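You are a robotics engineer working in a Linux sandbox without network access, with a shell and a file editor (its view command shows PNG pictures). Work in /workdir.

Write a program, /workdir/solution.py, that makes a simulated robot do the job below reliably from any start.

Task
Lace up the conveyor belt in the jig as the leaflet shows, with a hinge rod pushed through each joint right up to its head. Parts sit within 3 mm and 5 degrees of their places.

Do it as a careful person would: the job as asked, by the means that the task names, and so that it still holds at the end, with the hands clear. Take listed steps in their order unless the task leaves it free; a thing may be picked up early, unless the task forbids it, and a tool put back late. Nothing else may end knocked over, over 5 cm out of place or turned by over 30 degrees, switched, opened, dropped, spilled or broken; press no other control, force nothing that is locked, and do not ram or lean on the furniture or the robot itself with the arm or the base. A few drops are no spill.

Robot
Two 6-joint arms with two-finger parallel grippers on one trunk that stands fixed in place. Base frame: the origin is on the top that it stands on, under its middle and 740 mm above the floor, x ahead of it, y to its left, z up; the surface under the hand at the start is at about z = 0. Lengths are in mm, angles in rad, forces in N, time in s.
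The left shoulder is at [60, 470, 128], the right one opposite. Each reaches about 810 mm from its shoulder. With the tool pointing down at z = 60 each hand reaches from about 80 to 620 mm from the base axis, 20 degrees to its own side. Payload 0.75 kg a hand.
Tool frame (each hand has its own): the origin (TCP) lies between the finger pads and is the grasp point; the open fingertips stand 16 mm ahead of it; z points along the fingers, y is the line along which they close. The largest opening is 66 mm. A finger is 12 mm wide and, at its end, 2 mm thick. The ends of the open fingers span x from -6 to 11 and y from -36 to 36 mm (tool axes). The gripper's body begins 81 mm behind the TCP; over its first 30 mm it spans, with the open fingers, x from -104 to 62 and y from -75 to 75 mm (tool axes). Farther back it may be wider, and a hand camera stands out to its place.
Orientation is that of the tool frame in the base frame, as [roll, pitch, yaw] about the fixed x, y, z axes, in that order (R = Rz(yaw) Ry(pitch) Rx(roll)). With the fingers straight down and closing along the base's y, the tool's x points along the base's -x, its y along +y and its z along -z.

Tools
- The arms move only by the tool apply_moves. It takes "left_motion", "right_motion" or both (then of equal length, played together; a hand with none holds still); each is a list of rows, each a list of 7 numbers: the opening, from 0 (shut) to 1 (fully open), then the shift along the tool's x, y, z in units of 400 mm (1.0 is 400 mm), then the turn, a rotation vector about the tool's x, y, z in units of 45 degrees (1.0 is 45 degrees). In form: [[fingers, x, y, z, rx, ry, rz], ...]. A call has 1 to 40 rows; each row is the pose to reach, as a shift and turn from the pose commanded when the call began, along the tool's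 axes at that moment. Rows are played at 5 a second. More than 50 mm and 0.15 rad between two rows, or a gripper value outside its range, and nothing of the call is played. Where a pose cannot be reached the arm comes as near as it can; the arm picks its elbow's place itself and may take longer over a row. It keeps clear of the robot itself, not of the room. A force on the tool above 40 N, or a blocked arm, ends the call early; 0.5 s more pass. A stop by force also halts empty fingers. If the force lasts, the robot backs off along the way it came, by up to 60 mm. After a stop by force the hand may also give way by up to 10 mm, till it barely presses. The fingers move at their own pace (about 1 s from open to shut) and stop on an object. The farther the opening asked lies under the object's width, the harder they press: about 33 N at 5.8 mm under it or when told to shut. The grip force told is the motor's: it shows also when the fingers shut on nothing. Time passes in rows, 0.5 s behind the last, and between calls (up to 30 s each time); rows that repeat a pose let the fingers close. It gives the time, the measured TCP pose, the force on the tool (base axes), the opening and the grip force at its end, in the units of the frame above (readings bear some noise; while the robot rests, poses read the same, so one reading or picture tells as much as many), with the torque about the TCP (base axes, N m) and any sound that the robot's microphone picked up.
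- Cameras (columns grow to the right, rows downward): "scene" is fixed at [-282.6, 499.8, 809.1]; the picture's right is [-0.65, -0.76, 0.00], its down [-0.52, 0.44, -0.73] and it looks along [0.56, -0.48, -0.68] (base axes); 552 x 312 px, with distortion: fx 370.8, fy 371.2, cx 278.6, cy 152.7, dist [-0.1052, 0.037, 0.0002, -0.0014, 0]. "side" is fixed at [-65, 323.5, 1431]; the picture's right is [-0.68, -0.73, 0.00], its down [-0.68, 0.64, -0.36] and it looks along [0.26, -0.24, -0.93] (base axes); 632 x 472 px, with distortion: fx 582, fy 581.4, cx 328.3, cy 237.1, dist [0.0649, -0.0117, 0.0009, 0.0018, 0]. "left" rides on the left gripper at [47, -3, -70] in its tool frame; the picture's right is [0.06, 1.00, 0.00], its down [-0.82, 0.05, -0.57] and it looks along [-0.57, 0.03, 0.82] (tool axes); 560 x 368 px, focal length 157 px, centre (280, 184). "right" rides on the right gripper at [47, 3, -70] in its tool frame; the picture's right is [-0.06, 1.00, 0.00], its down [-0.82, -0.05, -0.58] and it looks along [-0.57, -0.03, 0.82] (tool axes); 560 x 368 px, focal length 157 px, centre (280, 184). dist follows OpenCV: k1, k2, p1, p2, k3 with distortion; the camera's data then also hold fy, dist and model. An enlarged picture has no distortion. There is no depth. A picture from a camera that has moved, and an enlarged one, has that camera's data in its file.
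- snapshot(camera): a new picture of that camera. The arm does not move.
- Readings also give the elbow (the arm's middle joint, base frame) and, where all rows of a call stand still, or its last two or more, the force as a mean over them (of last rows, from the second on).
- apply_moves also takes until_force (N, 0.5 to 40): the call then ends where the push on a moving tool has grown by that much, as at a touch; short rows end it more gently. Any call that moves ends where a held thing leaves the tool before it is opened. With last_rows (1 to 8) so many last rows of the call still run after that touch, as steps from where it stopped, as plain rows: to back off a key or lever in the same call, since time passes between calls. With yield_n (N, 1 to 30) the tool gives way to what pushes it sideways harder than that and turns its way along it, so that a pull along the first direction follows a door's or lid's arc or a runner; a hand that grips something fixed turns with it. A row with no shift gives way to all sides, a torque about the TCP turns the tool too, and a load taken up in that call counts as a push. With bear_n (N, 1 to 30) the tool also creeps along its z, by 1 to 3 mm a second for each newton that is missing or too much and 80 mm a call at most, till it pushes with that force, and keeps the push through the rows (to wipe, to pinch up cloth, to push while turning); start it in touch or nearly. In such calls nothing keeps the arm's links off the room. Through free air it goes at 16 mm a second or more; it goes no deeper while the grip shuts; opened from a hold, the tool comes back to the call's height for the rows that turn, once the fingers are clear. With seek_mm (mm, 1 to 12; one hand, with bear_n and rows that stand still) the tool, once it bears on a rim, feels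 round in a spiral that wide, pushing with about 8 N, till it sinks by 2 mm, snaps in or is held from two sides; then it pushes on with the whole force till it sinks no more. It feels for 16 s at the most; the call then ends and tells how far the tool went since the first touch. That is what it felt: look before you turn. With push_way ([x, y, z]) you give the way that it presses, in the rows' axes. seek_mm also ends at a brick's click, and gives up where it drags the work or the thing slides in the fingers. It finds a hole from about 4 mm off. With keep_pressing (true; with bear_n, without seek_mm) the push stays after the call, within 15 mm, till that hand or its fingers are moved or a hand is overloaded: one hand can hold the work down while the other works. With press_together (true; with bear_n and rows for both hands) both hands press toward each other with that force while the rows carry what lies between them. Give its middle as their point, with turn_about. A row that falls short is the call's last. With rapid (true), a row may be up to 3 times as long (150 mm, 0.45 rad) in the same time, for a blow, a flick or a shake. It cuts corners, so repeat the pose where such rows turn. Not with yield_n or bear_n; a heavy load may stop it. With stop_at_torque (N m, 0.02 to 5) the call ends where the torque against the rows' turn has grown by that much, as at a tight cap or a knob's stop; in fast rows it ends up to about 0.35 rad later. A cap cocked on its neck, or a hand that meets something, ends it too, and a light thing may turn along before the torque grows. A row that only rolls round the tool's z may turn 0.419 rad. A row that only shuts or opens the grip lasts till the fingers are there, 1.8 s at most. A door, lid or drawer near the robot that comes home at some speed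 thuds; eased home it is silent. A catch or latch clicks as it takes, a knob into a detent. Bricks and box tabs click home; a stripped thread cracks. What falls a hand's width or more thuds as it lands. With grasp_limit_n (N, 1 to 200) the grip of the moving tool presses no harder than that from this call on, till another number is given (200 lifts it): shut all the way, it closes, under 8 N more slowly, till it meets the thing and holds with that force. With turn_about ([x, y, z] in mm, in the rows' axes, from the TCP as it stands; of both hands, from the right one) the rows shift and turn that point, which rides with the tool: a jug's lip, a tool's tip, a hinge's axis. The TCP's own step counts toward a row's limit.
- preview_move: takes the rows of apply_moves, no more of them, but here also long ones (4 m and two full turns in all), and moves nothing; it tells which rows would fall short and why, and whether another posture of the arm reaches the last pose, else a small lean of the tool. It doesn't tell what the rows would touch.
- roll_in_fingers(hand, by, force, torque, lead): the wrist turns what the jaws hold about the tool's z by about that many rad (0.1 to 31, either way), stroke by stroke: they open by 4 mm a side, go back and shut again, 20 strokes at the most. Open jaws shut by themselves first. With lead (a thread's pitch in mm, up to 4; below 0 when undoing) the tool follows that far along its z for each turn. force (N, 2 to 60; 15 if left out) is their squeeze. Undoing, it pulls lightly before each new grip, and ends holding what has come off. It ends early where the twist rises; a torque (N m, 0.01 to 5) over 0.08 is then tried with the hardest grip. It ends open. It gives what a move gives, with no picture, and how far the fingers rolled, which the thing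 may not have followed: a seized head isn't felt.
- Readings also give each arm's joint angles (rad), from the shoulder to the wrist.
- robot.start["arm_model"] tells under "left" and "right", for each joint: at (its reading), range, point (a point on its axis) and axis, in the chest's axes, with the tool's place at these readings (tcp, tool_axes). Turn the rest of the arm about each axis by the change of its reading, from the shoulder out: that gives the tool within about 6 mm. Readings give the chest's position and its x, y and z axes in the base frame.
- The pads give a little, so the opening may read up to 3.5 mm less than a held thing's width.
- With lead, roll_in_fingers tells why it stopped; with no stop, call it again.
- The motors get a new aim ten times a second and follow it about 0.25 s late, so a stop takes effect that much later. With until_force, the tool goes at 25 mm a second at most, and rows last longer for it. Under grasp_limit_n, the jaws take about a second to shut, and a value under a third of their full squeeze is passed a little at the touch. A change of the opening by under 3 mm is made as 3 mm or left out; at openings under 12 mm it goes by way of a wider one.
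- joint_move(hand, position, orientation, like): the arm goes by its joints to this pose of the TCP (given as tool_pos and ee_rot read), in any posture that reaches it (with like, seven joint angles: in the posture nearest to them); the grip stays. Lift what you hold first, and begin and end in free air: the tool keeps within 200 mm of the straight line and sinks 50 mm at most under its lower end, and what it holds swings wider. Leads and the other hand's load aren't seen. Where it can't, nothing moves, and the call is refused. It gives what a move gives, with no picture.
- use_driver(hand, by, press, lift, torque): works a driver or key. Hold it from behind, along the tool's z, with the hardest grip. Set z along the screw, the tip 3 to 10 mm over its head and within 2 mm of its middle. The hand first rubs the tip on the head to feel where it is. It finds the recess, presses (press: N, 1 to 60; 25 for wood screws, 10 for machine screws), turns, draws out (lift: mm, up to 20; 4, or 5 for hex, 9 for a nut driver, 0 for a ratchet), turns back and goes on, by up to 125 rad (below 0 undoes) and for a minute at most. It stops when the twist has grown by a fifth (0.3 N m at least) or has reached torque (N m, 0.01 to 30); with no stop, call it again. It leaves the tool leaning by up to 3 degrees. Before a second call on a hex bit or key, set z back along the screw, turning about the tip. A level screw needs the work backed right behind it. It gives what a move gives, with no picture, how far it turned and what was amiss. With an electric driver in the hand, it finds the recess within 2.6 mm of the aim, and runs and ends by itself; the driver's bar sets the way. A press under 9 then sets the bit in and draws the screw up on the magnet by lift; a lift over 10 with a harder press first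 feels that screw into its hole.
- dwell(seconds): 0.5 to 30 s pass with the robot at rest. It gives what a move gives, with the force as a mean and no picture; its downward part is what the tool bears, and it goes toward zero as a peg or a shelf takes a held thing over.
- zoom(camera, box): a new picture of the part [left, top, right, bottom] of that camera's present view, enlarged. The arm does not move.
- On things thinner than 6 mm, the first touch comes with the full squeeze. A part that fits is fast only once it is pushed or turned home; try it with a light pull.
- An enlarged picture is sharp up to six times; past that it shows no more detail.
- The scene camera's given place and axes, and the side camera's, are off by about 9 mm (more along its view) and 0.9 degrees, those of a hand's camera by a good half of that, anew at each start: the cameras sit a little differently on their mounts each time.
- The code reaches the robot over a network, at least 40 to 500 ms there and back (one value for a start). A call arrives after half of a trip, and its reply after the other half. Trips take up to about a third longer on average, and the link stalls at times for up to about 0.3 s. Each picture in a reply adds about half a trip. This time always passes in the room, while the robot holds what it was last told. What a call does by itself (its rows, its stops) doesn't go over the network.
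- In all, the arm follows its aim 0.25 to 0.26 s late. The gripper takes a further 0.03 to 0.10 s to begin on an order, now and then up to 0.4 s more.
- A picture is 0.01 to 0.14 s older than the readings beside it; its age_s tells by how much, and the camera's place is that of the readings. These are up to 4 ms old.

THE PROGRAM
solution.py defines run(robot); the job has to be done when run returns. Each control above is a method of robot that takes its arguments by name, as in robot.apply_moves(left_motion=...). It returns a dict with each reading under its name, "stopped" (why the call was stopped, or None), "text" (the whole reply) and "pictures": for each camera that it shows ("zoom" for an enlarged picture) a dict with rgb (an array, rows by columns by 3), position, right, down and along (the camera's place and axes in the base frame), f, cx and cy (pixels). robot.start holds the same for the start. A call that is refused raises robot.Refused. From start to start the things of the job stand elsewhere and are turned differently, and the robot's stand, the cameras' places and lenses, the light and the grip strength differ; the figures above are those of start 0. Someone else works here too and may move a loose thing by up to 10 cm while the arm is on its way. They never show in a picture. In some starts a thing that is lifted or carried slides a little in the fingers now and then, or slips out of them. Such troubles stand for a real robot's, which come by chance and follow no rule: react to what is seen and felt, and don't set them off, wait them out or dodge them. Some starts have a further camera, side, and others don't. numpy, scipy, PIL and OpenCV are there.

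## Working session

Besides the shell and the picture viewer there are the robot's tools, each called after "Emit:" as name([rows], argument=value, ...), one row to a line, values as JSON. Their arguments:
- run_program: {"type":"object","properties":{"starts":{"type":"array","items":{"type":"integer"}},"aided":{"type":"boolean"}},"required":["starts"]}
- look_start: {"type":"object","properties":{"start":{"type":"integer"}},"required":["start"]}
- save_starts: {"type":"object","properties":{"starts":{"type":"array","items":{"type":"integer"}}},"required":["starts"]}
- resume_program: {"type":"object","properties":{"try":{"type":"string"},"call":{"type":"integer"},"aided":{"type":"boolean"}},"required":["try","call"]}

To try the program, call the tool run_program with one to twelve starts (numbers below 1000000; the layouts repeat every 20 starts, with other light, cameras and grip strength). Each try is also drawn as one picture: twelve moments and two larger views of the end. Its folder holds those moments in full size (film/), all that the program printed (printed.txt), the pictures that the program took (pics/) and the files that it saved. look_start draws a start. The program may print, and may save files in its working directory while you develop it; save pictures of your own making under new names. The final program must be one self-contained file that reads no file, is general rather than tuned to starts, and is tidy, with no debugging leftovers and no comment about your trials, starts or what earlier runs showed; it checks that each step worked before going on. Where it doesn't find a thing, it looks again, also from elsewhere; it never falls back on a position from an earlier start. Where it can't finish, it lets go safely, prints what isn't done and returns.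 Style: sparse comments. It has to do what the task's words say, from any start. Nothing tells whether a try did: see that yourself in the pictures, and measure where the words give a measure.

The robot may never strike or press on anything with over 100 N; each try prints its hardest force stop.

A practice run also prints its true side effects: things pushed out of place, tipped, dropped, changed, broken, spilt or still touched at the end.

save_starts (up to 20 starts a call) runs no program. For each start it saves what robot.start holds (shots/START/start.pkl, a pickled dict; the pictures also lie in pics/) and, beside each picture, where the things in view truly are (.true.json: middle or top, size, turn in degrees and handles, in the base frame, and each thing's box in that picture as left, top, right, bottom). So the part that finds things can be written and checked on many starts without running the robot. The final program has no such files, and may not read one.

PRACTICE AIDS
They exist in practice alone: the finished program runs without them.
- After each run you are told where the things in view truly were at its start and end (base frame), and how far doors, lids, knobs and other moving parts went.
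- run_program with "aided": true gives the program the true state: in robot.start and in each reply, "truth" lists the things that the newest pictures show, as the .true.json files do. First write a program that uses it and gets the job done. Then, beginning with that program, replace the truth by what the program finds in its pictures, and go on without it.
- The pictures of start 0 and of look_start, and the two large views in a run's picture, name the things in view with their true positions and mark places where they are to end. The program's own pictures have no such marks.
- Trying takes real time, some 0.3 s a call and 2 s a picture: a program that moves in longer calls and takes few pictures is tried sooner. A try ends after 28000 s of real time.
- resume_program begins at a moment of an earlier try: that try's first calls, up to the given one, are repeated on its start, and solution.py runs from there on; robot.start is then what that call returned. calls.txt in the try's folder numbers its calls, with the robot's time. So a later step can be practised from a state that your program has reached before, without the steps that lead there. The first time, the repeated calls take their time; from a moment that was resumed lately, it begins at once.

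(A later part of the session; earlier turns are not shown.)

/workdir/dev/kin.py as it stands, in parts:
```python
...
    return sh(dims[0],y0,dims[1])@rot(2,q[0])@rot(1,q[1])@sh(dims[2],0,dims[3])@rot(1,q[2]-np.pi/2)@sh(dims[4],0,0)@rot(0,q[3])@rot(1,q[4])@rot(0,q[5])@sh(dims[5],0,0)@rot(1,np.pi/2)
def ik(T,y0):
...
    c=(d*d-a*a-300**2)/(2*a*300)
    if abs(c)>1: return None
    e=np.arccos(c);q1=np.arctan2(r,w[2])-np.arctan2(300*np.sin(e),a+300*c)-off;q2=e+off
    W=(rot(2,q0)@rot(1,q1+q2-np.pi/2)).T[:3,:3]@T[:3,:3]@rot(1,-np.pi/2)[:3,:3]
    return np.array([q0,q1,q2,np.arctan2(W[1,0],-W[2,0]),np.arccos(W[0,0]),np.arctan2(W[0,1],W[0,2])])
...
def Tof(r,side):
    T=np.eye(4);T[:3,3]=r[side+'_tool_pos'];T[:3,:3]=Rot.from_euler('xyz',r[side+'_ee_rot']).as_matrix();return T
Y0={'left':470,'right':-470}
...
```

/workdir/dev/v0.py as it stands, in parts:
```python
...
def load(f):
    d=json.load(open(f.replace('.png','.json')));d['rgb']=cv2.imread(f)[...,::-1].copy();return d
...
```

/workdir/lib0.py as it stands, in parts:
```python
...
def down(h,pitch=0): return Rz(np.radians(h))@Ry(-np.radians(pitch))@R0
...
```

View /workdir/pics/a.png

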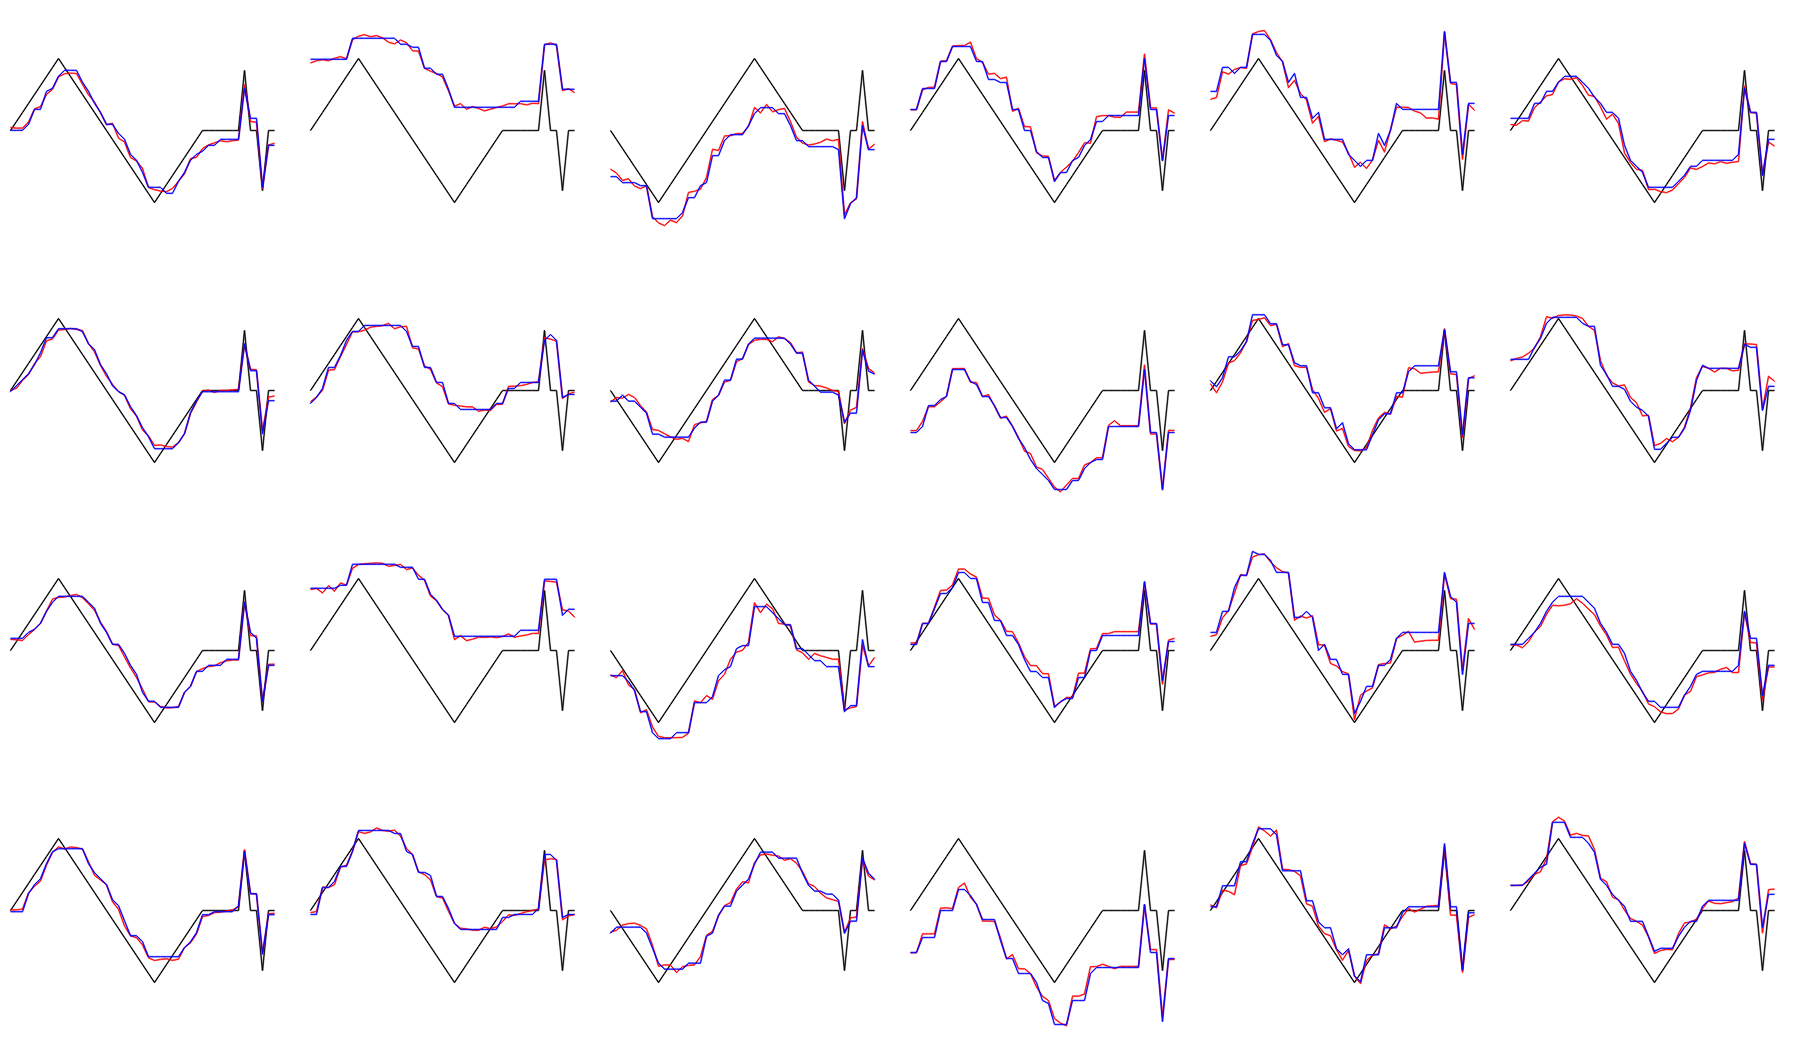

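```bash
cd /workdir
cat > e5.py <<'EOF'
def pose(p=(0,0,0),r=(0,0,0)):
    T=np.eye(4);T[:3,:3]=Rot.from_rotvec(r).as_matrix();T[:3,3]=p;return T
inv=np.linalg.inv
def mk(p,R):
    T=np.eye(4);T[:3,:3]=R;T[:3,3]=p;return T
class A2:
    def __init__(s,robot,side):
        s.r=robot;s.side=side;s.y=Y0[side];s.cmd=Tof(robot.start,side);s.q=ik(s.cmd,s.y)
        s.band=np.array([4,9,6,2.5,2,5])*1e-3;s.bias=np.zeros(6);s.log=[]
    def go(s,T,speed=20,hold=1,gain=.7,pre=0,**kw):
        A=fk(s.q,s.y);D=inv(A)@T;w=Rot.from_matrix(D[:3,:3]).as_rotvec()
        n=int(max(1,np.ceil(np.linalg.norm(D[:3,3])/speed),np.ceil(np.linalg.norm(w)/.1)))
        Q=np.array([ik(A@pose(D[:3,3]*k/n,w*k/n),s.y) for k in range(n+1)]);Q[0]=s.q
        st=np.zeros(6);rows=[]
        for k in range(1,n+1):
            st=np.clip(st+(Q[k]-Q[k-1])/.0015,-1,1);C=fk(Q[k]+st*s.band-s.bias,s.y);E=inv(s.cmd)@C
            rows.append([1,*E[:3,3]/400,*Rot.from_matrix(E[:3,:3]).as_rotvec()/(np.pi/4)])
        r=s.r.apply_moves(**{s.side+'_motion':rows+rows[-1:]*hold},**kw);s.cmd=C;s.last=r
        q=ik(Tof(r,s.side),s.y);e=q-Q[-1];moved=abs(q-s.q)>.002
        s.log.append((s.tag,s.q,Q[-1],ik(C,s.y),q,st,T,Tof(r,s.side)))
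        s.bias+=gain*e*np.where(moved|(abs(e)>.0015),1,0)
        s.q=q
def run(robot):
    rng=np.random.default_rng(0);out=[]
    for side,P,h in (('left',(340,30,130),0),('right',(330,-200,130),90)):
        A=A2(robot,side);A.tag='init';T0=mk(P,down(h))
        A.go(mk(np.r_[P[:2],200],down(h)),35);A.go(T0)
        for speed in (4,15):
            for k in range(4):
                T=T0@pose(rng.normal(0,10,3))
                for it in range(4):
                    b=A.bias.copy();A.tag=f'back';A.go(T@pose((20,0,0)),gain=0)
                    A.tag=f'run{speed}_{it}';A.go(T,speed)
        for k in range(5):
            T=T0@pose(rng.normal(0,12,3))
            for it in range(5): A.tag=f'direct{it}';A.go(T,10,gain=.5)
        out.append(A.log)
        if side=='left': A.go(mk(np.r_[P[:2],200],down(h)));A.go(mk((300,400,250),down(h)),30)
    pickle.dump(out,open('sys.pkl','wb'))
    print(robot.preview_move(right_motion=[[1,0,0,0,0,0,0]]))
    print(robot.preview_move(right_motion=[[1,-1.2,0,0,0,0,0]]))
    r=robot.joint_move(hand='right',position=[200,-500,100],orientation=[np.pi,0,np.pi]);print({k:v for k,v in r.items() if 'left' not in k and k!='text'},r['text'][-200:])
    for i in range(4):
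        r=robot.apply_moves(right_motion=[[1,0,0,k*5/400,0,0,0] for k in range(1,(25,2,2,2)[i])],**({'until_force':10} if i==0 else {}));print(r['stopped'],r['right_tool_pos'],r['right_ft_force'])
    r=robot.apply_moves(right_motion=[[1,0,0,-k*20/400,0,0,0] for k in range(1,6)]);print(r['stopped'],r['right_tool_pos'],r['right_ft_force'])
EOF
(cat lib0.py; sed '/^if __name__/,$d' dev/kin.py; cat e5.py) > solution.py
```

```text
(no output)
```

Emit:
run_program(starts=[8])

```text
start 8: the program ran to its end; ended at 320 s after 192 calls; force stops 0; side effects: none; picture: runs/009_start8/film.png
truly, at the start (base frame, mm): flight module middle [91.0, 248.0, 26.0], turned 4.0 degrees; hinge rod middle [213.0, -327.0, 25.0], turned 15.0 degrees; flat belt module middle [103.0, 88.0, 8.0], turned -104.0 degrees; hinge rod middle [248.0, -318.0, 25.0], turned -165.0 degrees; flat belt module middle [315.0, 148.0, 8.0], turned 91.0 degrees; hinge rod middle [282.0, -309.0, 25.0], turned -165.0 degrees; flight module middle [449.0, 216.0, 26.0], turned 130.0 degrees; hinge rod middle [316.0, -300.0, 25.0], turned -165.0 degrees; flat belt module middle [310.0, 356.0, 8.0], turned -103.0 degrees; hinge rod middle [350.0, -291.0, 25.0], turned -165.0 degrees; rod rack middle [282.0, -310.0, 13.0], turned -75.0 degrees; leaflet middle [571.0, -104.0, 133.0], turned -95.0 degrees
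truly, at the end (base frame, mm): flight module middle [91.0, 248.0, 26.0], turned 4.0 degrees; hinge rod middle [213.0, -327.0, 25.0], turned 15.0 degrees; flat belt module middle [103.0, 88.0, 8.0], turned -104.0 degrees; hinge rod middle [248.0, -318.0, 25.0], turned -165.0 degrees; flat belt module middle [315.0, 148.0, 8.0], turned 91.0 degrees; hinge rod middle [282.0, -309.0, 25.0], turned -165.0 degrees; flight module middle [449.0, 216.0, 26.0], turned 130.0 degrees; hinge rod middle [316.0, -300.0, 25.0], turned -165.0 degrees; flat belt module middle [310.0, 356.0, 8.0], turned -103.0 degrees; hinge rod middle [350.0, -291.0, 25.0], turned -165.0 degrees; rod rack middle [282.0, -310.0, 13.0], turned -75.0 degrees; family tray lid middle [305.0, 745.0, 14.0], turned 0.0 degrees
{'stopped': None, 'text': 'every row is in reach', 'every row is in reach': '', 'pictures': {}}
{'stopped': None, 'text': 'right hand would fall short: row 1 (row 1: the arm is stretched; short by 264.0 mm and 0.0 rad; no clear posture reaches the last pose from here)', 'right hand would fall short': 'row 1 (row 1: the arm is stretched; short by 264.0 mm and 0.0 rad; no clear posture reaches the last pose from here)', 'pictures': {}}
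{'stopped': None, 'time_s': 309.2, 'right_tool_pos': [199.7, -498.9, 98.9], 'right_ee_rot': [3.138, -0.009, -3.131], 'right_ft_force': [3.7, 1.3, 1.0], 'right_moment': [0.06, -0.01, 0.06], 'right_grip_width': 66.1, 'right_grasp_force': 0.0, 'right_joint angles': [-0.204, -0.66, 0.0, 2.581, 0.002, 1.23, -0.216], 'right_elbow': [-73.8, -441.9, 401.9], 'chest position': [-0.2, 0.0, 127.9], 'chest axes': [[1.0, -0.0001, 0.0], [0.0001, 1.0, 0.0], [0.0, 0.0, 1.0]], 'pictures': {}} t angles: [-0.204, -0.66, 0.0, 2.581, 0.002, 1.23, -0.216]
right_elbow: [-73.8, -441.9, 401.9]
chest position: [-0.2, 0.0, 127.9]
chest axes: [[1.0, -0.0001, 0.0], [0.0001, 1.0, 0.0], [0.0, 0.0, 1.0]]
stopped in row 19 (right hand): the force on the tool changed by as much as was asked; the commanded pose now lies on the row's line, as far along as the tool got [199.9, -499.2, 18.2] [-0.6, 0.1, 2.8]
None [199.9, -499.2, 18.0] [-10.2, 0.6, 28.0]
None [199.9, -499.2, 18.0] [-11.1, 0.9, 26.8]
None [200.0, -499.2, 18.0] [-10.6, 0.6, 27.4]
None [197.2, -499.0, 109.6] [-0.4, -2.5, -4.4]
```

```bash
cd /workdir; cat runs/009_start8/printed.txt | cut -c1-700 | head -2; python3 - <<'EOF'
import pickle,numpy as np,collections
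np.set_printoptions(suppress=True,linewidth=200,precision=1)
for L in pickle.load(open('runs/009_start8/sys.pkl','rb')):
    D=collections.defaultdict(list)
    for tag,q0,qt,qc,q,st,T,Tr in L: D[tag].append(np.r_[(q-qt)*1e3,Tr[:3,3]-T[:3,3]])
    for k,v in D.items(): v=np.array(v);print(k,np.sqrt((v**2).mean(0)),np.linalg.norm(v[:,6:],axis=1)[:5])
    for tag,q0,qt,qc,q,st,T,Tr in L[-10:]: print(tag,'want',(qt-q0)*1e3,'got',(q-q0)*1e3,'lag',(q-qc)*1e3)
EOF
```

```text
{'stopped': None, 'text': 'every row is in reach', 'every row is in reach': '', 'pictures': {}}
{'stopped': None, 'text': 'right hand would fall short: row 1 (row 1: the arm is stretched; short by 264.0 mm and 0.0 rad; no clear posture reaches the last pose from here)', 'right hand would fall short': 'row 1 (row 1: the arm is stretched; short by 264.0 mm and 0.0 rad; no clear posture reaches the last pose from here)', 'pictures': {}}
init [ 3.6 14.3 10.8  7.4  8.7  3.8  0.9  0.4  5.1] [5.5 4.8]
back [3.2 7.8 5.8 1.7 5.4 3.3 1.2 1.2 3.6] [1.9 2.6 3.4 3.5 4.1]
run4_0 [0.6 1.4 3.1 1.8 1.8 1.9 0.5 0.6 0.9] [1.7 0.8 1.1 0.8]
run4_1 [2.2 2.5 4.6 1.9 3.7 4.1 0.8 0.5 0.4] [1.3 0.3 1.4 0.7]
run4_2 [0.7 3.4 6.5 1.  4.1 3.7 0.4 0.6 0.3] [0.9 0.8 0.8 0.7]
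run4_3 [1.3 2.6 4.2 0.5 4.  2.9 0.5 0.4 0.1] [0.6 0.2 1.1 0.5]
run15_0 [2.  5.5 9.9 1.6 7.9 2.1 0.6 0.7 0.3] [1.3 0.9 0.7 1. ]
run15_1 [2.  2.2 4.8 1.5 4.3 4.4 0.9 0.2 0.6] [0.6 0.9 1.8 0.8]
run15_2 [1.7 2.5 5.7 1.2 5.2 2.3 0.7 0.3 0.5] [0.6 0.8 1.3 1. ]
run15_3 [0.9 1.7 1.7 1.2 1.2 3.4 0.3 0.2 0.5] [0.6 0.5 0.8 0.3]
direct0 [2.1 7.6 6.9 0.8 7.4 3.1 0.8 0.9 3.3] [4.2 4.5 4.8 0.8 1.1]
direct1 [1.6 4.1 3.2 0.8 3.4 3.3 0.5 0.8 2. ] [1.9 3.8 1.5 1.9 1. ]
direct2 [1.1 3.4 3.6 0.6 5.1 2.6 0.8 0.7 1.3] [1.1 2.1 1.8 2.  0.8]
direct3 [1.3 1.  3.6 1.7 3.8 3.4 0.7 0.6 1.1] [1.4 1.2 1.5 1.9 0.8]
direct4 [2.  6.2 8.  6.3 6.8 2.2 1.3 0.6 1.9] [3.8 1.  1.4 1.8 1.6]
direct2 want [-0.1  5.7 -3.9 -0.9  0.6  5.6] got [ 0.6 -0.7  0.8 -1.1 -1.9  0.7] lag [ -0.    1.3   8.3  10.1   0.4 -10.7]
direct3 want [-0.7  6.4 -4.8  0.2  2.5  4.9] got [ -0.7   5.9 -10.1   1.    9.7   8.4] lag [ 0.9  4.   0.6  9.4  7.7 -4.7]
direct4 want [ 0.   0.5  5.3 -0.9 -7.2 -3.5] got [-0.1  0.4 -0.4 -0.  -0.  -4.3] lag [ -1.1   9.9 -14.4  11.1  15.2   2.7]
direct0 want [ 19.   51.8 -67.1  -0.8  14.   19.7] got [ 16.9  50.3 -62.8  -0.    8.7  15.9] lag [ -7.1   2.7   4.8  11.1   2.4 -10.7]
direct1 want [ 2.2  1.5 -4.3 -0.8  5.2  3.8] got [ 0.2  0.9 -1.9 -0.   1.   0.2] lag [ -7.9   2.8   5.1  11.    0.8 -12.4]
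direct2 want [ 1.9  0.7 -2.5 -0.8  4.2  3.6] got [ 1.4  1.2 -6.1  0.1  8.7  1.4] lag [ -7.5   9.    0.2  11.1   7.3 -12.7]
direct3 want [ 0.5 -0.5  3.6 -0.9 -4.4  2.1] got [ 0.9  0.2  1.9 -4.5 -5.4  8.2] lag [ -3.9  16.3 -11.6   6.6   8.1  -5.5]
direct4 want [-0.4 -0.8  1.7  3.7  1.  -6.1] got [ 0.2 -1.5  7.7 -0.  -2.6 -1.7] lag [-1.3 16.2 -4.8  0.8  1.8  5.8]
direct4 want [ -11.6   12.7 -294.     3.7  279.5  -15.4] got [ -10.8   16.2 -303.3   10.   285.7  -16.7] lag [ 1.8  6.9 -5.1  9.   9.   2.3]
direct4 want [  719.5 -1015.5  1190.     -6.3  -174.9   721.6] got [  724.7 -1031.3  1196.9   -21.3  -177.5   724.2] lag [-1.2  8.1 -7.5 -2.9  4.5 -4.7]
init [2.4 5.3 6.5 8.3 3.9 2.5 0.8 0.7 3. ] [4.3 1.2]
back [2.  2.5 5.  2.3 3.7 3.3 0.9 1.6 0.8] [0.4 1.9 1.5 1.6 1.4]
run4_0 [2.3 2.1 2.7 1.7 3.9 4.1 0.3 1.1 0.5] [2.3 0.2 0.7 0.7]
run4_1 [2.  2.4 3.2 1.7 4.1 3.9 0.5 0.4 0.4] [0.5 0.5 0.5 1.2]
run4_2 [3.9 0.5 1.2 3.3 1.7 5.2 0.6 0.7 0.3] [0.5 0.9 0.3 1.5]
run4_3 [1.2 0.9 1.5 2.7 2.7 3.2 0.2 0.2 0.2] [0.3 0.5 0.3 0.4]
run15_0 [1.6 1.4 3.  1.7 3.7 2.9 0.7 0.5 0.8] [1.7 1.  0.8 0.9]
run15_1 [2.3 0.9 1.7 1.6 1.7 4.  0.8 0.7 0.6] [1.6 1.6 0.8 0.3]
run15_2 [2.4 2.1 2.8 1.8 2.1 2.9 0.5 0.6 0.6] [0.8 1.1 1.2 0.8]
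run15_3 [2.7 1.9 3.  1.4 2.6 5.6 0.4 0.8 0.4] [0.7 0.7 0.5 1.6]
direct0 [1.5 3.3 5.8 1.6 4.2 2.8 0.5 1.2 1. ] [0.9 1.2 2.1 2.2 1.5]
direct1 [1.5 1.3 2.1 1.7 2.7 2.  0.6 0.9 0.5] [1.9 0.9 0.9 0.7 1. ]
direct2 [1.3 1.7 1.7 1.8 3.  2.1 0.2 0.6 0.4] [0.4 0.7 1.2 0.6 0.3]
direct3 [1.1 1.4 1.2 0.8 4.2 4.  0.8 0.4 0.4] [1.4 0.2 0.7 1.1 0.9]
direct4 [0.8 1.5 1.6 2.3 1.7 2.2 0.5 0.6 0.4] [1.1 1.2 0.8 0.8 0.4]
direct0 want [-84.  -53.9 120.9   1.2 -65.9 -87.6] got [-83.1 -56.2 118.4   4.1 -68.6 -84.5] lag [  7.   15.4  -4.5 -14.4   2.5  13.8]
direct1 want [-0.9  2.3  2.5 -2.8  2.6 -3.1] got [-0.1  1.6  1.1 -4.7  5.8 -6.4] lag [  5.7  -2.2  -4.7 -13.2   3.    9. ]
direct2 want [-0.8  0.7  1.4  1.9 -3.2  3.3] got [-0.3  1.1 -0.8  3.  -0.2  6.6] lag [  5.2   3.6  -5.1 -16.1   8.4   3.9]
direct3 want [-0.5 -0.4  2.2 -1.2 -3.  -3.3] got [-1.1 -0.2  3.6 -0.6 -9.8 -5.9] lag [  3.2  10.1  -3.  -11.7   0.    9.6]
direct4 want [ 0.6 -0.2 -1.4 -0.5  6.9  2.6] got [ 1.  -1.6  1.1  2.2  5.7  2.2] lag [  1.3   7.   10.2 -10.5  -1.7   0.5]
direct0 want [  50.    50.9 -108.3   -2.7   57.6   50.8] got [  47.4   46.2 -101.1   -3.2   51.8   48.5] lag [ -4.1  -6.1  16.7 -10.8  -6.9  -1.5]
direct1 want [ 2.6  4.7 -7.2  0.5  5.7  2.2] got [ 1.   6.2 -8.6 -1.4  6.7  1.4] lag [ -4.4  -2.3  11.7 -15.7  -3.   -1.2]
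direct2 want [ 1.6 -1.5  1.4  1.9 -1.   0.8] got [ 1.2  0.3 -0.4  3.2  3.   2.2] lag [ -4.   16.6  -1.2 -15.2   3.8   3.4]
direct3 want [ 0.4 -1.8  1.9 -1.2 -4.  -1.4] got [-0.8 -0.9  0.8 -1.  -6.5 -2.5] lag [ -1.9  16.8  -1.6 -11.    0.    8.9]
direct4 want [ 1.2 -0.9  1.  -0.3  2.4  1.1] got [ 0.3 -0.5  0.3  1.6  1.7 -0.2] lag [ -3.8  13.    0.6 -11.   -3.5  -0.3]
```

```bash
cd /workdir; ls; ls dev runs; cat e5.py
```

```text
dev
e1.py
e2.py
e3.py
e4.py
e5.py
lib0.py
mont.py
pics
runs
shots
solution.py
start0
dev:
arm.pkl
fing.pkl
kin.py
t1.py
t2.py
t3.py
t4.py
v0.py

runs:
002_start1
004_start0
004_start1
004_start10
004_start11
004_start2
004_start3
004_start4
004_start5
004_start6
004_start7
004_start8
004_start9
005_start1
006_start1
007_start10
007_start2
007_start5
007_start8
008_start13
008_start8
009_start8
def pose(p=(0,0,0),r=(0,0,0)):
    T=np.eye(4);T[:3,:3]=Rot.from_rotvec(r).as_matrix();T[:3,3]=p;return T
inv=np.linalg.inv
def mk(p,R):
    T=np.eye(4);T[:3,:3]=R;T[:3,3]=p;return T
class A2:
    def __init__(s,robot,side):
        s.r=robot;s.side=side;s.y=Y0[side];s.cmd=Tof(robot.start,side);s.q=ik(s.cmd,s.y)
        s.band=np.array([4,9,6,2.5,2,5])*1e-3;s.bias=np.zeros(6);s.log=[]
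    def go(s,T,speed=20,hold=1,gain=.7,pre=0,**kw):
        A=fk(s.q,s.y);D=inv(A)@T;w=Rot.from_matrix(D[:3,:3]).as_rotvec()
        n=int(max(1,np.ceil(np.linalg.norm(D[:3,3])/speed),np.ceil(np.linalg.norm(w)/.1)))
        Q=np.array([ik(A@pose(D[:3,3]*k/n,w*k/n),s.y) for k in range(n+1)]);Q[0]=s.q
        st=np.zeros(6);rows=[]
        for k in range(1,n+1):
            st=np.clip(st+(Q[k]-Q[k-1])/.0015,-1,1);C=fk(Q[k]+st*s.band-s.bias,s.y);E=inv(s.cmd)@C
            rows.append([1,*E[:3,3]/400,*Rot.from_matrix(E[:3,:3]).as_rotvec()/(np.pi/4)])
        r=s.r.apply_moves(**{s.side+'_motion':rows+rows[-1:]*hold},**kw);s.cmd=C;s.last=r
        q=ik(Tof(r,s.side),s.y);e=q-Q[-1];moved=abs(q-s.q)>.002
        s.log.append((s.tag,s.q,Q[-1],ik(C,s.y),q,st,T,Tof(r,s.side)))
        s.bias+=gain*e*np.where(moved|(abs(e)>.0015),1,0)
        s.q=q
def run(robot):
    rng=np.random.default_rng(0);out=[]
    for side,P,h in (('left',(340,30,130),0),('right',(330,-200,130),90)):
        A=A2(robot,side);A.tag='init';T0=mk(P,down(h))
        A.go(mk(np.r_[P[:2],200],down(h)),35);A.go(T0)
        for speed in (4,15):
            for k in range(4):
                T=T0@pose(rng.normal(0,10,3))
                for it in range(4):
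                    b=A.bias.copy();A.tag=f'back';A.go(T@pose((20,0,0)),gain=0)
                    A.tag=f'run{speed}_{it}';A.go(T,speed)
        for k in range(5):
            T=T0@pose(rng.normal(0,12,3))
            for it in range(5): A.tag=f'direct{it}';A.go(T,10,gain=.5)
        out.append(A.log)
        if side=='left': A.go(mk(np.r_[P[:2],200],down(h)));A.go(mk((300,400,250),down(h)),30)
    pickle.dump(out,open('sys.pkl','wb'))
    print(robot.preview_move(right_motion=[[1,0,0,0,0,0,0]]))
    print(robot.preview_move(right_motion=[[1,-1.2,0,0,0,0,0]]))
    r=robot.joint_move(hand='right',position=[200,-500,100],orientation=[np.pi,0,np.pi]);print({k:v for k,v in r.items() if 'left' not in k and k!='text'},r['text'][-200:])
    for i in range(4):
        r=robot.apply_moves(right_motion=[[1,0,0,k*5/400,0,0,0] for k in range(1,(25,2,2,2)[i])],**({'until_force':10} if i==0 else {}));print(r['stopped'],r['right_tool_pos'],r['right_ft_force'])
    r=robot.apply_moves(right_motion=[[1,0,0,-k*20/400,0,0,0] for k in range(1,6)]);print(r['stopped'],r['right_tool_pos'],r['right_ft_force'])
```

```bash
cd /workdir; cat dev/v0.py; cat dev/kin.py; cat dev/t3.py
```

```text
import numpy as np, cv2, json, pickle
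from scipy.spatial.transform import Rotation as Rot
from scipy.optimize import least_squares
from scipy import ndimage as ndi
def pose(p=(0,0,0),r=(0,0,0)):
    T=np.eye(4);T[:3,:3]=Rot.from_rotvec(r).as_matrix();T[:3,3]=p;return T
def flat(x,y,z,h): return pose((x,y,z),(0,0,np.radians(h)))
def tr(T,P): return np.asarray(P,float)@T[:3,:3].T+T[:3,3]
inv=np.linalg.inv
def load(f):
    d=json.load(open(f.replace('.png','.json')));d['rgb']=cv2.imread(f)[...,::-1].copy();return d
class View:
    def __init__(s,d):
        if isinstance(d,str): d=load(d)
        s.rgb=d['rgb'];s.f=d['f'];s.fy=d.get('fy',s.f);s.c=np.array([d['cx'],d['cy']]);s.dist=d.get('dist')
        s.T=np.eye(4);s.T[:3,:3]=Rot.from_matrix(np.array([d['right'],d['down'],d['along']]).T).as_matrix();s.T[:3,3]=d['position']
        s.h,s.w=s.rgb.shape[:2]
        I=s.rgb.astype(np.float32)
        s.diff=I[...,2]-I[...,0];s.ratio=s.diff/(I[...,2]+I[...,0]+20)
    def px(s,P):
        x=P[...,:2]/np.maximum(P[...,2:],1)
        if s.dist is not None:
            k1,k2,p1,p2,k3=s.dist;r2=(x**2).sum(-1,keepdims=True);a,b=x[...,:1],x[...,1:]
            x=x*(1+k1*r2+k2*r2**2)+np.concatenate([2*p1*a*b+p2*(r2+2*a*a),p1*(r2+2*b*b)+2*p2*a*b],-1)
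        return x*[s.f,s.fy]+s.c-0.5
def box(x0,x1,y0,y1,z0,z1): return np.array([[x,y,z] for x in (x0,x1) for y in (y0,y1) for z in (z0,z1)],float)
def module(flight=False,b=10,kw=18,R=8,hp=19,L=75.5,fl=(2.5,62,52),sides=(1,-1)):
    parts=[box(-b,b,-L,L,0,16)]
    a=np.linspace(-np.pi/2,np.pi/2,11)
    prof=np.vstack([np.c_[hp+R*np.cos(a),8+8*np.sin(a)],[[b-1,16],[b-1,0]]])
    for s in sides:
        for k in range(4):
            y=66.5-38*k
            parts.append(np.array([[s*x,s*(y+e),z] for e in (-kw/2,kw/2) for x,z in prof]))
    if flight: parts.append(box(-fl[0],fl[0],-fl[1],fl[1],15,fl[2]))
    return parts
def outline(v,M,parts,hide=(),step=4):
    """part index, vertex pair, fraction of silhouette samples"""
    mask=np.zeros((v.h,v.w),np.uint8);hid=mask.copy();out=[]
    for P in hide:
        C=tr(M,P)
        if C[:,2].min()>5: cv2.fillConvexPoly(hid,cv2.convexHull(np.round(v.px(C)*16).astype(np.int32)),1,shift=4)
    S=[]
    for k,P in enumerate(parts):
        C=tr(M,P)
        if C[:,2].min()<5: continue
        U=v.px(C);idx=cv2.convexHull(U.astype(np.float32),returnPoints=False)[:,0]
        cv2.fillConvexPoly(mask,np.round(U[idx]*16).astype(np.int32),1,shift=4)
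        for i,j in zip(idx,np.roll(idx,-1)):
            e=U[j]-U[i];l=np.hypot(*e)
            if l<.3: continue
            n=min(int(l/step)+1,200);nrm=np.array([e[1],-e[0]])/l
            for t in (np.arange(n)+.5)/n: S.append((k,i,j,t,*nrm,*(U[i]+t*e),min(1,l/n/step)))
    S=np.array(S);u=S[:,6:8];n=S[:,4:6]
    ok=(u[:,0]>4)&(u[:,0]<v.w-5)&(u[:,1]>4)&(u[:,1]<v.h-5);S=S[ok];u=u[ok];n=n[ok]
    t=n[:,::-1]*[1,-1];ok=np.ones(len(S),bool)
    for o in (n*2,n*2.5+t*1.5,n*2.5-t*1.5):
        q=np.round(u+o).astype(int);ok&=(mask[q[:,1],q[:,0]]==0)&(hid[q[:,1],q[:,0]]==0)
    return S[ok]
def pts(S,parts): return np.array([parts[int(k)][int(i)]*(1-t)+parts[int(k)][int(j)]*t for k,i,j,t in S[:,:4]])
def search(v,u,n,reach):
    ts=np.arange(-reach-3,reach+3.01,.5);q=u[:,None]+n[:,None]*ts[:,None]
    sm=lambda I:cv2.remap(I,q[...,0].astype(np.float32),q[...,1].astype(np.float32),cv2.INTER_LINEAR,borderMode=cv2.BORDER_REPLICATE)
    D=ndi.gaussian_filter1d(sm(v.diff),1.4,axis=1,order=1);Q=sm(v.ratio)
    G=np.zeros_like(D);ok=(Q[:,:-12]>.33)&(Q[:,12:]<.33);G[:,6:-6]=np.where(ok,-D[:,6:-6],0)
    i=np.argmax(G/(1+(ts/reach)**2),1);r=np.arange(len(u));i=np.clip(i,1,len(ts)-2)
    a,b,c=-D[r,i-1],-D[r,i],-D[r,i+1]
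    off=ts[i]+.5*np.clip(.5*(a-c)/np.minimum(a-2*b+c,-1e-6),-1,1)
    return off,G[r,i]>1.5
def fit(v,M,parts,hide=(),reaches=(20,12,8,5,3,3),rot_sig=.2):
    M0=M
    for reach in reaches:
        S=outline(v,M,parts,hide);off,ok=search(v,S[:,6:8],S[:,4:6],reach)
        S=S[ok];P=pts(S,parts);n=S[:,4:6];tg=S[:,6:8]+n*off[ok,None];w=np.sqrt(S[:,8])
        f=lambda x:np.r_[w*((v.px(tr(M@pose(x[:3],x[3:]),P))-tg)*n).sum(1),x[3:]/(rot_sig if reach<9 else .01)]
        r=least_squares(f,np.zeros(6),loss='cauchy',f_scale=reach/6,x_scale=[1,1,1,.01,.01,.01])
        M=M@pose(r.x[:3],r.x[3:])
    return M,S,tg,r.fun[:-3],ok.mean()
def wire(v,M,parts,im,k=1,col=(0,0,255),hull=False):
    for P in parts:
        U=(v.px(tr(M,P))+.5)*k-.5
        if len(P)==8 and not hull:
            for i in range(8):
                for b in (1,2,4):
                    if not i&b: cv2.line(im,tuple(np.round(U[i]*16).astype(int)),tuple(np.round(U[i|b]*16).astype(int)),col,1,cv2.LINE_AA,4)
        else: cv2.polylines(im,[cv2.convexHull(np.round(U*16).astype(np.int32))],True,col,1,cv2.LINE_AA,4)
def big(v,k): return cv2.resize(v.rgb[...,::-1],None,fx=k,fy=k,interpolation=cv2.INTER_CUBIC)
def desc(T): return np.r_[T[:3,3],Rot.from_matrix(T[:3,:3]).as_euler('xyz',degrees=True)].round(2)
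def coarse(v,T,parts,rng=60):
    M=inv(v.T)@T;m=np.zeros((v.h,v.w),np.float32)
    for P in parts: cv2.fillConvexPoly(m,cv2.convexHull(np.round(v.px(tr(M,P))).astype(np.int32)),1)
    t=m-(cv2.dilate(m,np.ones((15,15)))-m)
    B=cv2.copyMakeBorder((v.ratio>.33).astype(np.float32),rng,rng,rng,rng,cv2.BORDER_CONSTANT)
    s=cv2.matchTemplate(B,t,cv2.TM_CCORR);j,i=np.unravel_index(s.argmax(),s.shape)
    d=np.array([i-rng,j-rng])/v.f
    return pose(r=(-d[1],d[0],0))@M
import numpy as np
from scipy.spatial.transform import Rotation as Rot
def rot(axis,a):
    c,s=np.cos(a),np.sin(a);i,j=(axis+1)%3,(axis+2)%3
    T=np.eye(4);T[i,i]=T[j,j]=c;T[i,j]=-s;T[j,i]=s;return T
def sh(x,y,z):
    T=np.eye(4);T[:3,3]=x,y,z;return T
def fk(q,y0,dims=(60,128,59.55,300,300,199.7)):
    return sh(dims[0],y0,dims[1])@rot(2,q[0])@rot(1,q[1])@sh(dims[2],0,dims[3])@rot(1,q[2]-np.pi/2)@sh(dims[4],0,0)@rot(0,q[3])@rot(1,q[4])@rot(0,q[5])@sh(dims[5],0,0)@rot(1,np.pi/2)
def ik(T,y0):
    w=T[:3,3]-199.7*T[:3,2]-[60,y0,128];q0=np.arctan2(w[1],w[0]);r=np.hypot(w[0],w[1]);d=np.hypot(r,w[2]);a=np.hypot(59.55,300);off=np.arctan2(59.55,300)
    c=(d*d-a*a-300**2)/(2*a*300)
    if abs(c)>1: return None
    e=np.arccos(c);q1=np.arctan2(r,w[2])-np.arctan2(300*np.sin(e),a+300*c)-off;q2=e+off
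    W=(rot(2,q0)@rot(1,q1+q2-np.pi/2)).T[:3,:3]@T[:3,:3]@rot(1,-np.pi/2)[:3,:3]
    return np.array([q0,q1,q2,np.arctan2(W[1,0],-W[2,0]),np.arccos(W[0,0]),np.arctan2(W[0,1],W[0,2])])
def qof(r,side):
    q=np.array(r[side+'_joint angles'])[[0,1,3,4,5,6]]
    return q*[-1,1,1,-1,1,-1] if side=='left' else q
def Tof(r,side):
    T=np.eye(4);T[:3,3]=r[side+'_tool_pos'];T[:3,:3]=Rot.from_euler('xyz',r[side+'_ee_rot']).as_matrix();return T
Y0={'left':470,'right':-470}
if __name__=='__main__':
    import pickle
    from scipy.optimize import least_squares
    np.set_printoptions(suppress=True,linewidth=200)
    L=pickle.load(open('runs/005_start1/log.pkl','rb'))+pickle.load(open('runs/006_start1/log.pkl','rb'))
    f=lambda x:np.concatenate([(fk(qof(r,s),Y0[s],x)-Tof(r,s))[:3,3] for s,p,R,r in L])
    r=least_squares(f,[60,128,60,300,300,200.]);print(r.x.round(2),r.fun.std())
    for s,p,R,r in L[:18]:
        T=np.eye(4);T[:3,:3]=R;T[:3,3]=p;qc=ik(T,Y0[s]);q=ik(Tof(r,s),Y0[s])
        print(s,((q-qof(r,s))*1000).round(1),None if qc is None else ((q-qc)*1000).round(1),q.round(2))
import sys;sys.path.insert(0,'dev');sys.path.insert(0,'.')
from v0 import *;from mont import mont;from kin import *
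from scipy.sparse import lil_matrix
np.set_printoptions(suppress=True,linewidth=200,precision=3)
NOM={'left':pose((47.15,-2.8,-70.05))@pose(r=Rot.from_euler('xyz',[-35.12,0,86.56],degrees=True).as_rotvec()),'right':pose((47.15,2.8,-70.05))@pose(r=Rot.from_euler('xyz',[-35.12,0,93.44],degrees=True).as_rotvec())}
# three edges per finger: A(outer tip)->O, C(inner near tip)->B(inner far tip), B->E
def edges(x,w):
    out=[]
    for s in (1,-1):
        y=lambda d:s*(w/2+d)
        A=[x[0],y(x[1]),16];O=[x[2],y(x[3]),-5];C=[x[0],y(x[4]),16];B=[x[5],y(x[4]),16];E=[x[6],y(x[7]),-45]
        out+=[(A,O),(C,B),(B,E)]
    return np.array(out,float)
def sample(Ed):
    P=[];D=[]
    for k,(a,b) in enumerate(Ed):
        t=np.linspace(*((.1,.95,14),(.25,.8,6),(.04,.95,24))[k%3])[:,None];P.append(a+t*(b-a));D.append(np.tile((b-a)/np.linalg.norm(b-a),(len(t),1))*(1 if k<3 else -1)*(-1 if k%3==0 else 1))
    return np.vstack(P),np.vstack(D)
def meas(v,H,x,w,reach):
    P,D=sample(edges(x,w));M=inv(H);u=v.px(tr(M,P));t=v.px(tr(M,P+D*.1))-u;t/=np.linalg.norm(t,axis=1)[:,None];n=t[:,::-1]*[-1,1]
    ts=np.arange(-reach-3,reach+3.01,.5);q=u[:,None]+n[:,None]*ts[:,None]
    I=v.rgb.max(2).astype(np.float32)
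    G=cv2.remap(I,q[...,0].astype(np.float32),q[...,1].astype(np.float32),cv2.INTER_LINEAR,borderMode=cv2.BORDER_REPLICATE)
    Dd=ndi.gaussian_filter1d(G,1.4,axis=1,order=1);g=np.zeros_like(G);g[:,6:-6]=np.where((G[:,:-12]<90)&(G[:,12:]>1.6*G[:,:-12]),Dd[:,6:-6],0)
    i=np.clip(np.argmax(g/(1+(ts/reach)**2),1),1,len(ts)-2);r=np.arange(len(u));a,b,c=Dd[r,i-1],Dd[r,i],Dd[r,i+1]
    off=ts[i]+.5*np.clip(.5*(a-c)/np.minimum(a-2*b+c,-1e-6),-1,1)
    ok=(g[r,i]>3)&(u[:,0]>3)&(u[:,0]<v.w-4)&(u[:,1]>3)&(u[:,1]<v.h-4)
    return u+n*off[:,None],n,ok
sets=[]
for s in (2,5,8,10): sets.append(('left',[(View(pickle.load(open(f'runs/007_start{s}/data.pkl','rb'))[1][0][3]['pictures']['zoom']),66)]))
B='runs/006_start1/pics/'
sets.append(('left',[(View(B+f),w) for f,w in (('045_zoom.png',66),('048_zoom.png',39.9),('051_zoom.png',20.1),('043_left.png',66),('047_left.png',39.9),('050_left.png',20.1))]))
for s in range(2,40):
    d=pickle.load(open(f'shots/{s}/start.pkl','rb'))
    for side in ('left','right'): sets.append((side,[(View(d['pictures'][side]),66)]))
x=np.array([6,1.5,11,16,0,-5,-22,5.]);x0=x.copy();Y=np.zeros((len(sets),6));sig=np.array([3,3,3,.006,.006,.006])
Hof=lambda side,y:NOM[side]@pose(y[:3],y[3:])
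G=np.array(np.meshgrid(*[np.arange(-12,12.1,1.5)]*3)).reshape(3,-1).T
for k,(side,L) in enumerate(sets):
    v,w=L[0];P,D=sample(edges(x,w));M=inv(NOM[side]);C=tr(M,P);u=v.px(C);t=v.px(tr(M,P+D*.1))-u;t/=np.linalg.norm(t,axis=1)[:,None];n=t[:,::-1]*[-1,1]*v.f/157*2
    U=v.px(C[None]-G[:,None]);I=np.log(v.rgb.max(2)+20.).astype(np.float32)
    sm=lambda q:cv2.remap(I,q[...,0].astype(np.float32),q[...,1].astype(np.float32),cv2.INTER_LINEAR,borderMode=cv2.BORDER_REPLICATE)
    Y[k,:3]=G[np.minimum(sm(U+n)-sm(U-n),.5).sum(1).argmax()]
for reach in (5,4,3,2,2):
    Ms=[[meas(v,Hof(side,Y[k]),x,w,reach*(2 if v.f>200 else 1)) for v,w in L] for k,(side,L) in enumerate(sets)]
    def res(k,x,y):
        side,L=sets[k];M=inv(Hof(side,y))
        return np.concatenate([((v.px(tr(M,sample(edges(x,w))[0]))-tg)*n).sum(1)[ok] for (v,w),(tg,n,ok) in zip(L,Ms[k])]+[y/sig*.3])
    F=lambda z:np.concatenate([res(k,z[:8],z[8+6*k:14+6*k]) for k in range(len(sets))]+[(z[:8]-x0)/4*.3])
    ns=[len(res(k,x,Y[k])) for k in range(len(sets))];sp=lil_matrix((sum(ns)+8,8+Y.size));sp[:,:8]=1;o=0
    for k,n in enumerate(ns): sp[o:o+n,8+6*k:14+6*k]=1;o+=n
    r=least_squares(F,np.r_[x,Y.ravel()],jac_sparsity=sp,loss='soft_l1',f_scale=max(reach/6,.3),x_scale='jac',max_nfev=25)
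    x=r.x[:8];Y=r.x[8:].reshape(-1,6);print(reach,x,np.median(abs(r.fun)),np.mean(ns),Y.mean(0),Y.std(0),flush=True)
print(Y[:12]*[1,1,1,57.3,57.3,57.3])
ims=[]
for k,j in ((4,0),(4,2),(4,3),(1,0),(2,0),(9,0)):
    v,w=sets[k][1][j];im=big(v,1);M=inv(Hof(sets[k][0],Y[k]))
    for a,b in edges(x,w): cv2.line(im,*[tuple(np.round(v.px(tr(M,p))*16).astype(int)) for p in (a,b)],(0,0,255),1,cv2.LINE_AA,4)
    ims.append(im)
mont(ims,'pics/a.png',3)

pickle.dump((x,Y),open('dev/fing.pkl','wb'))
```

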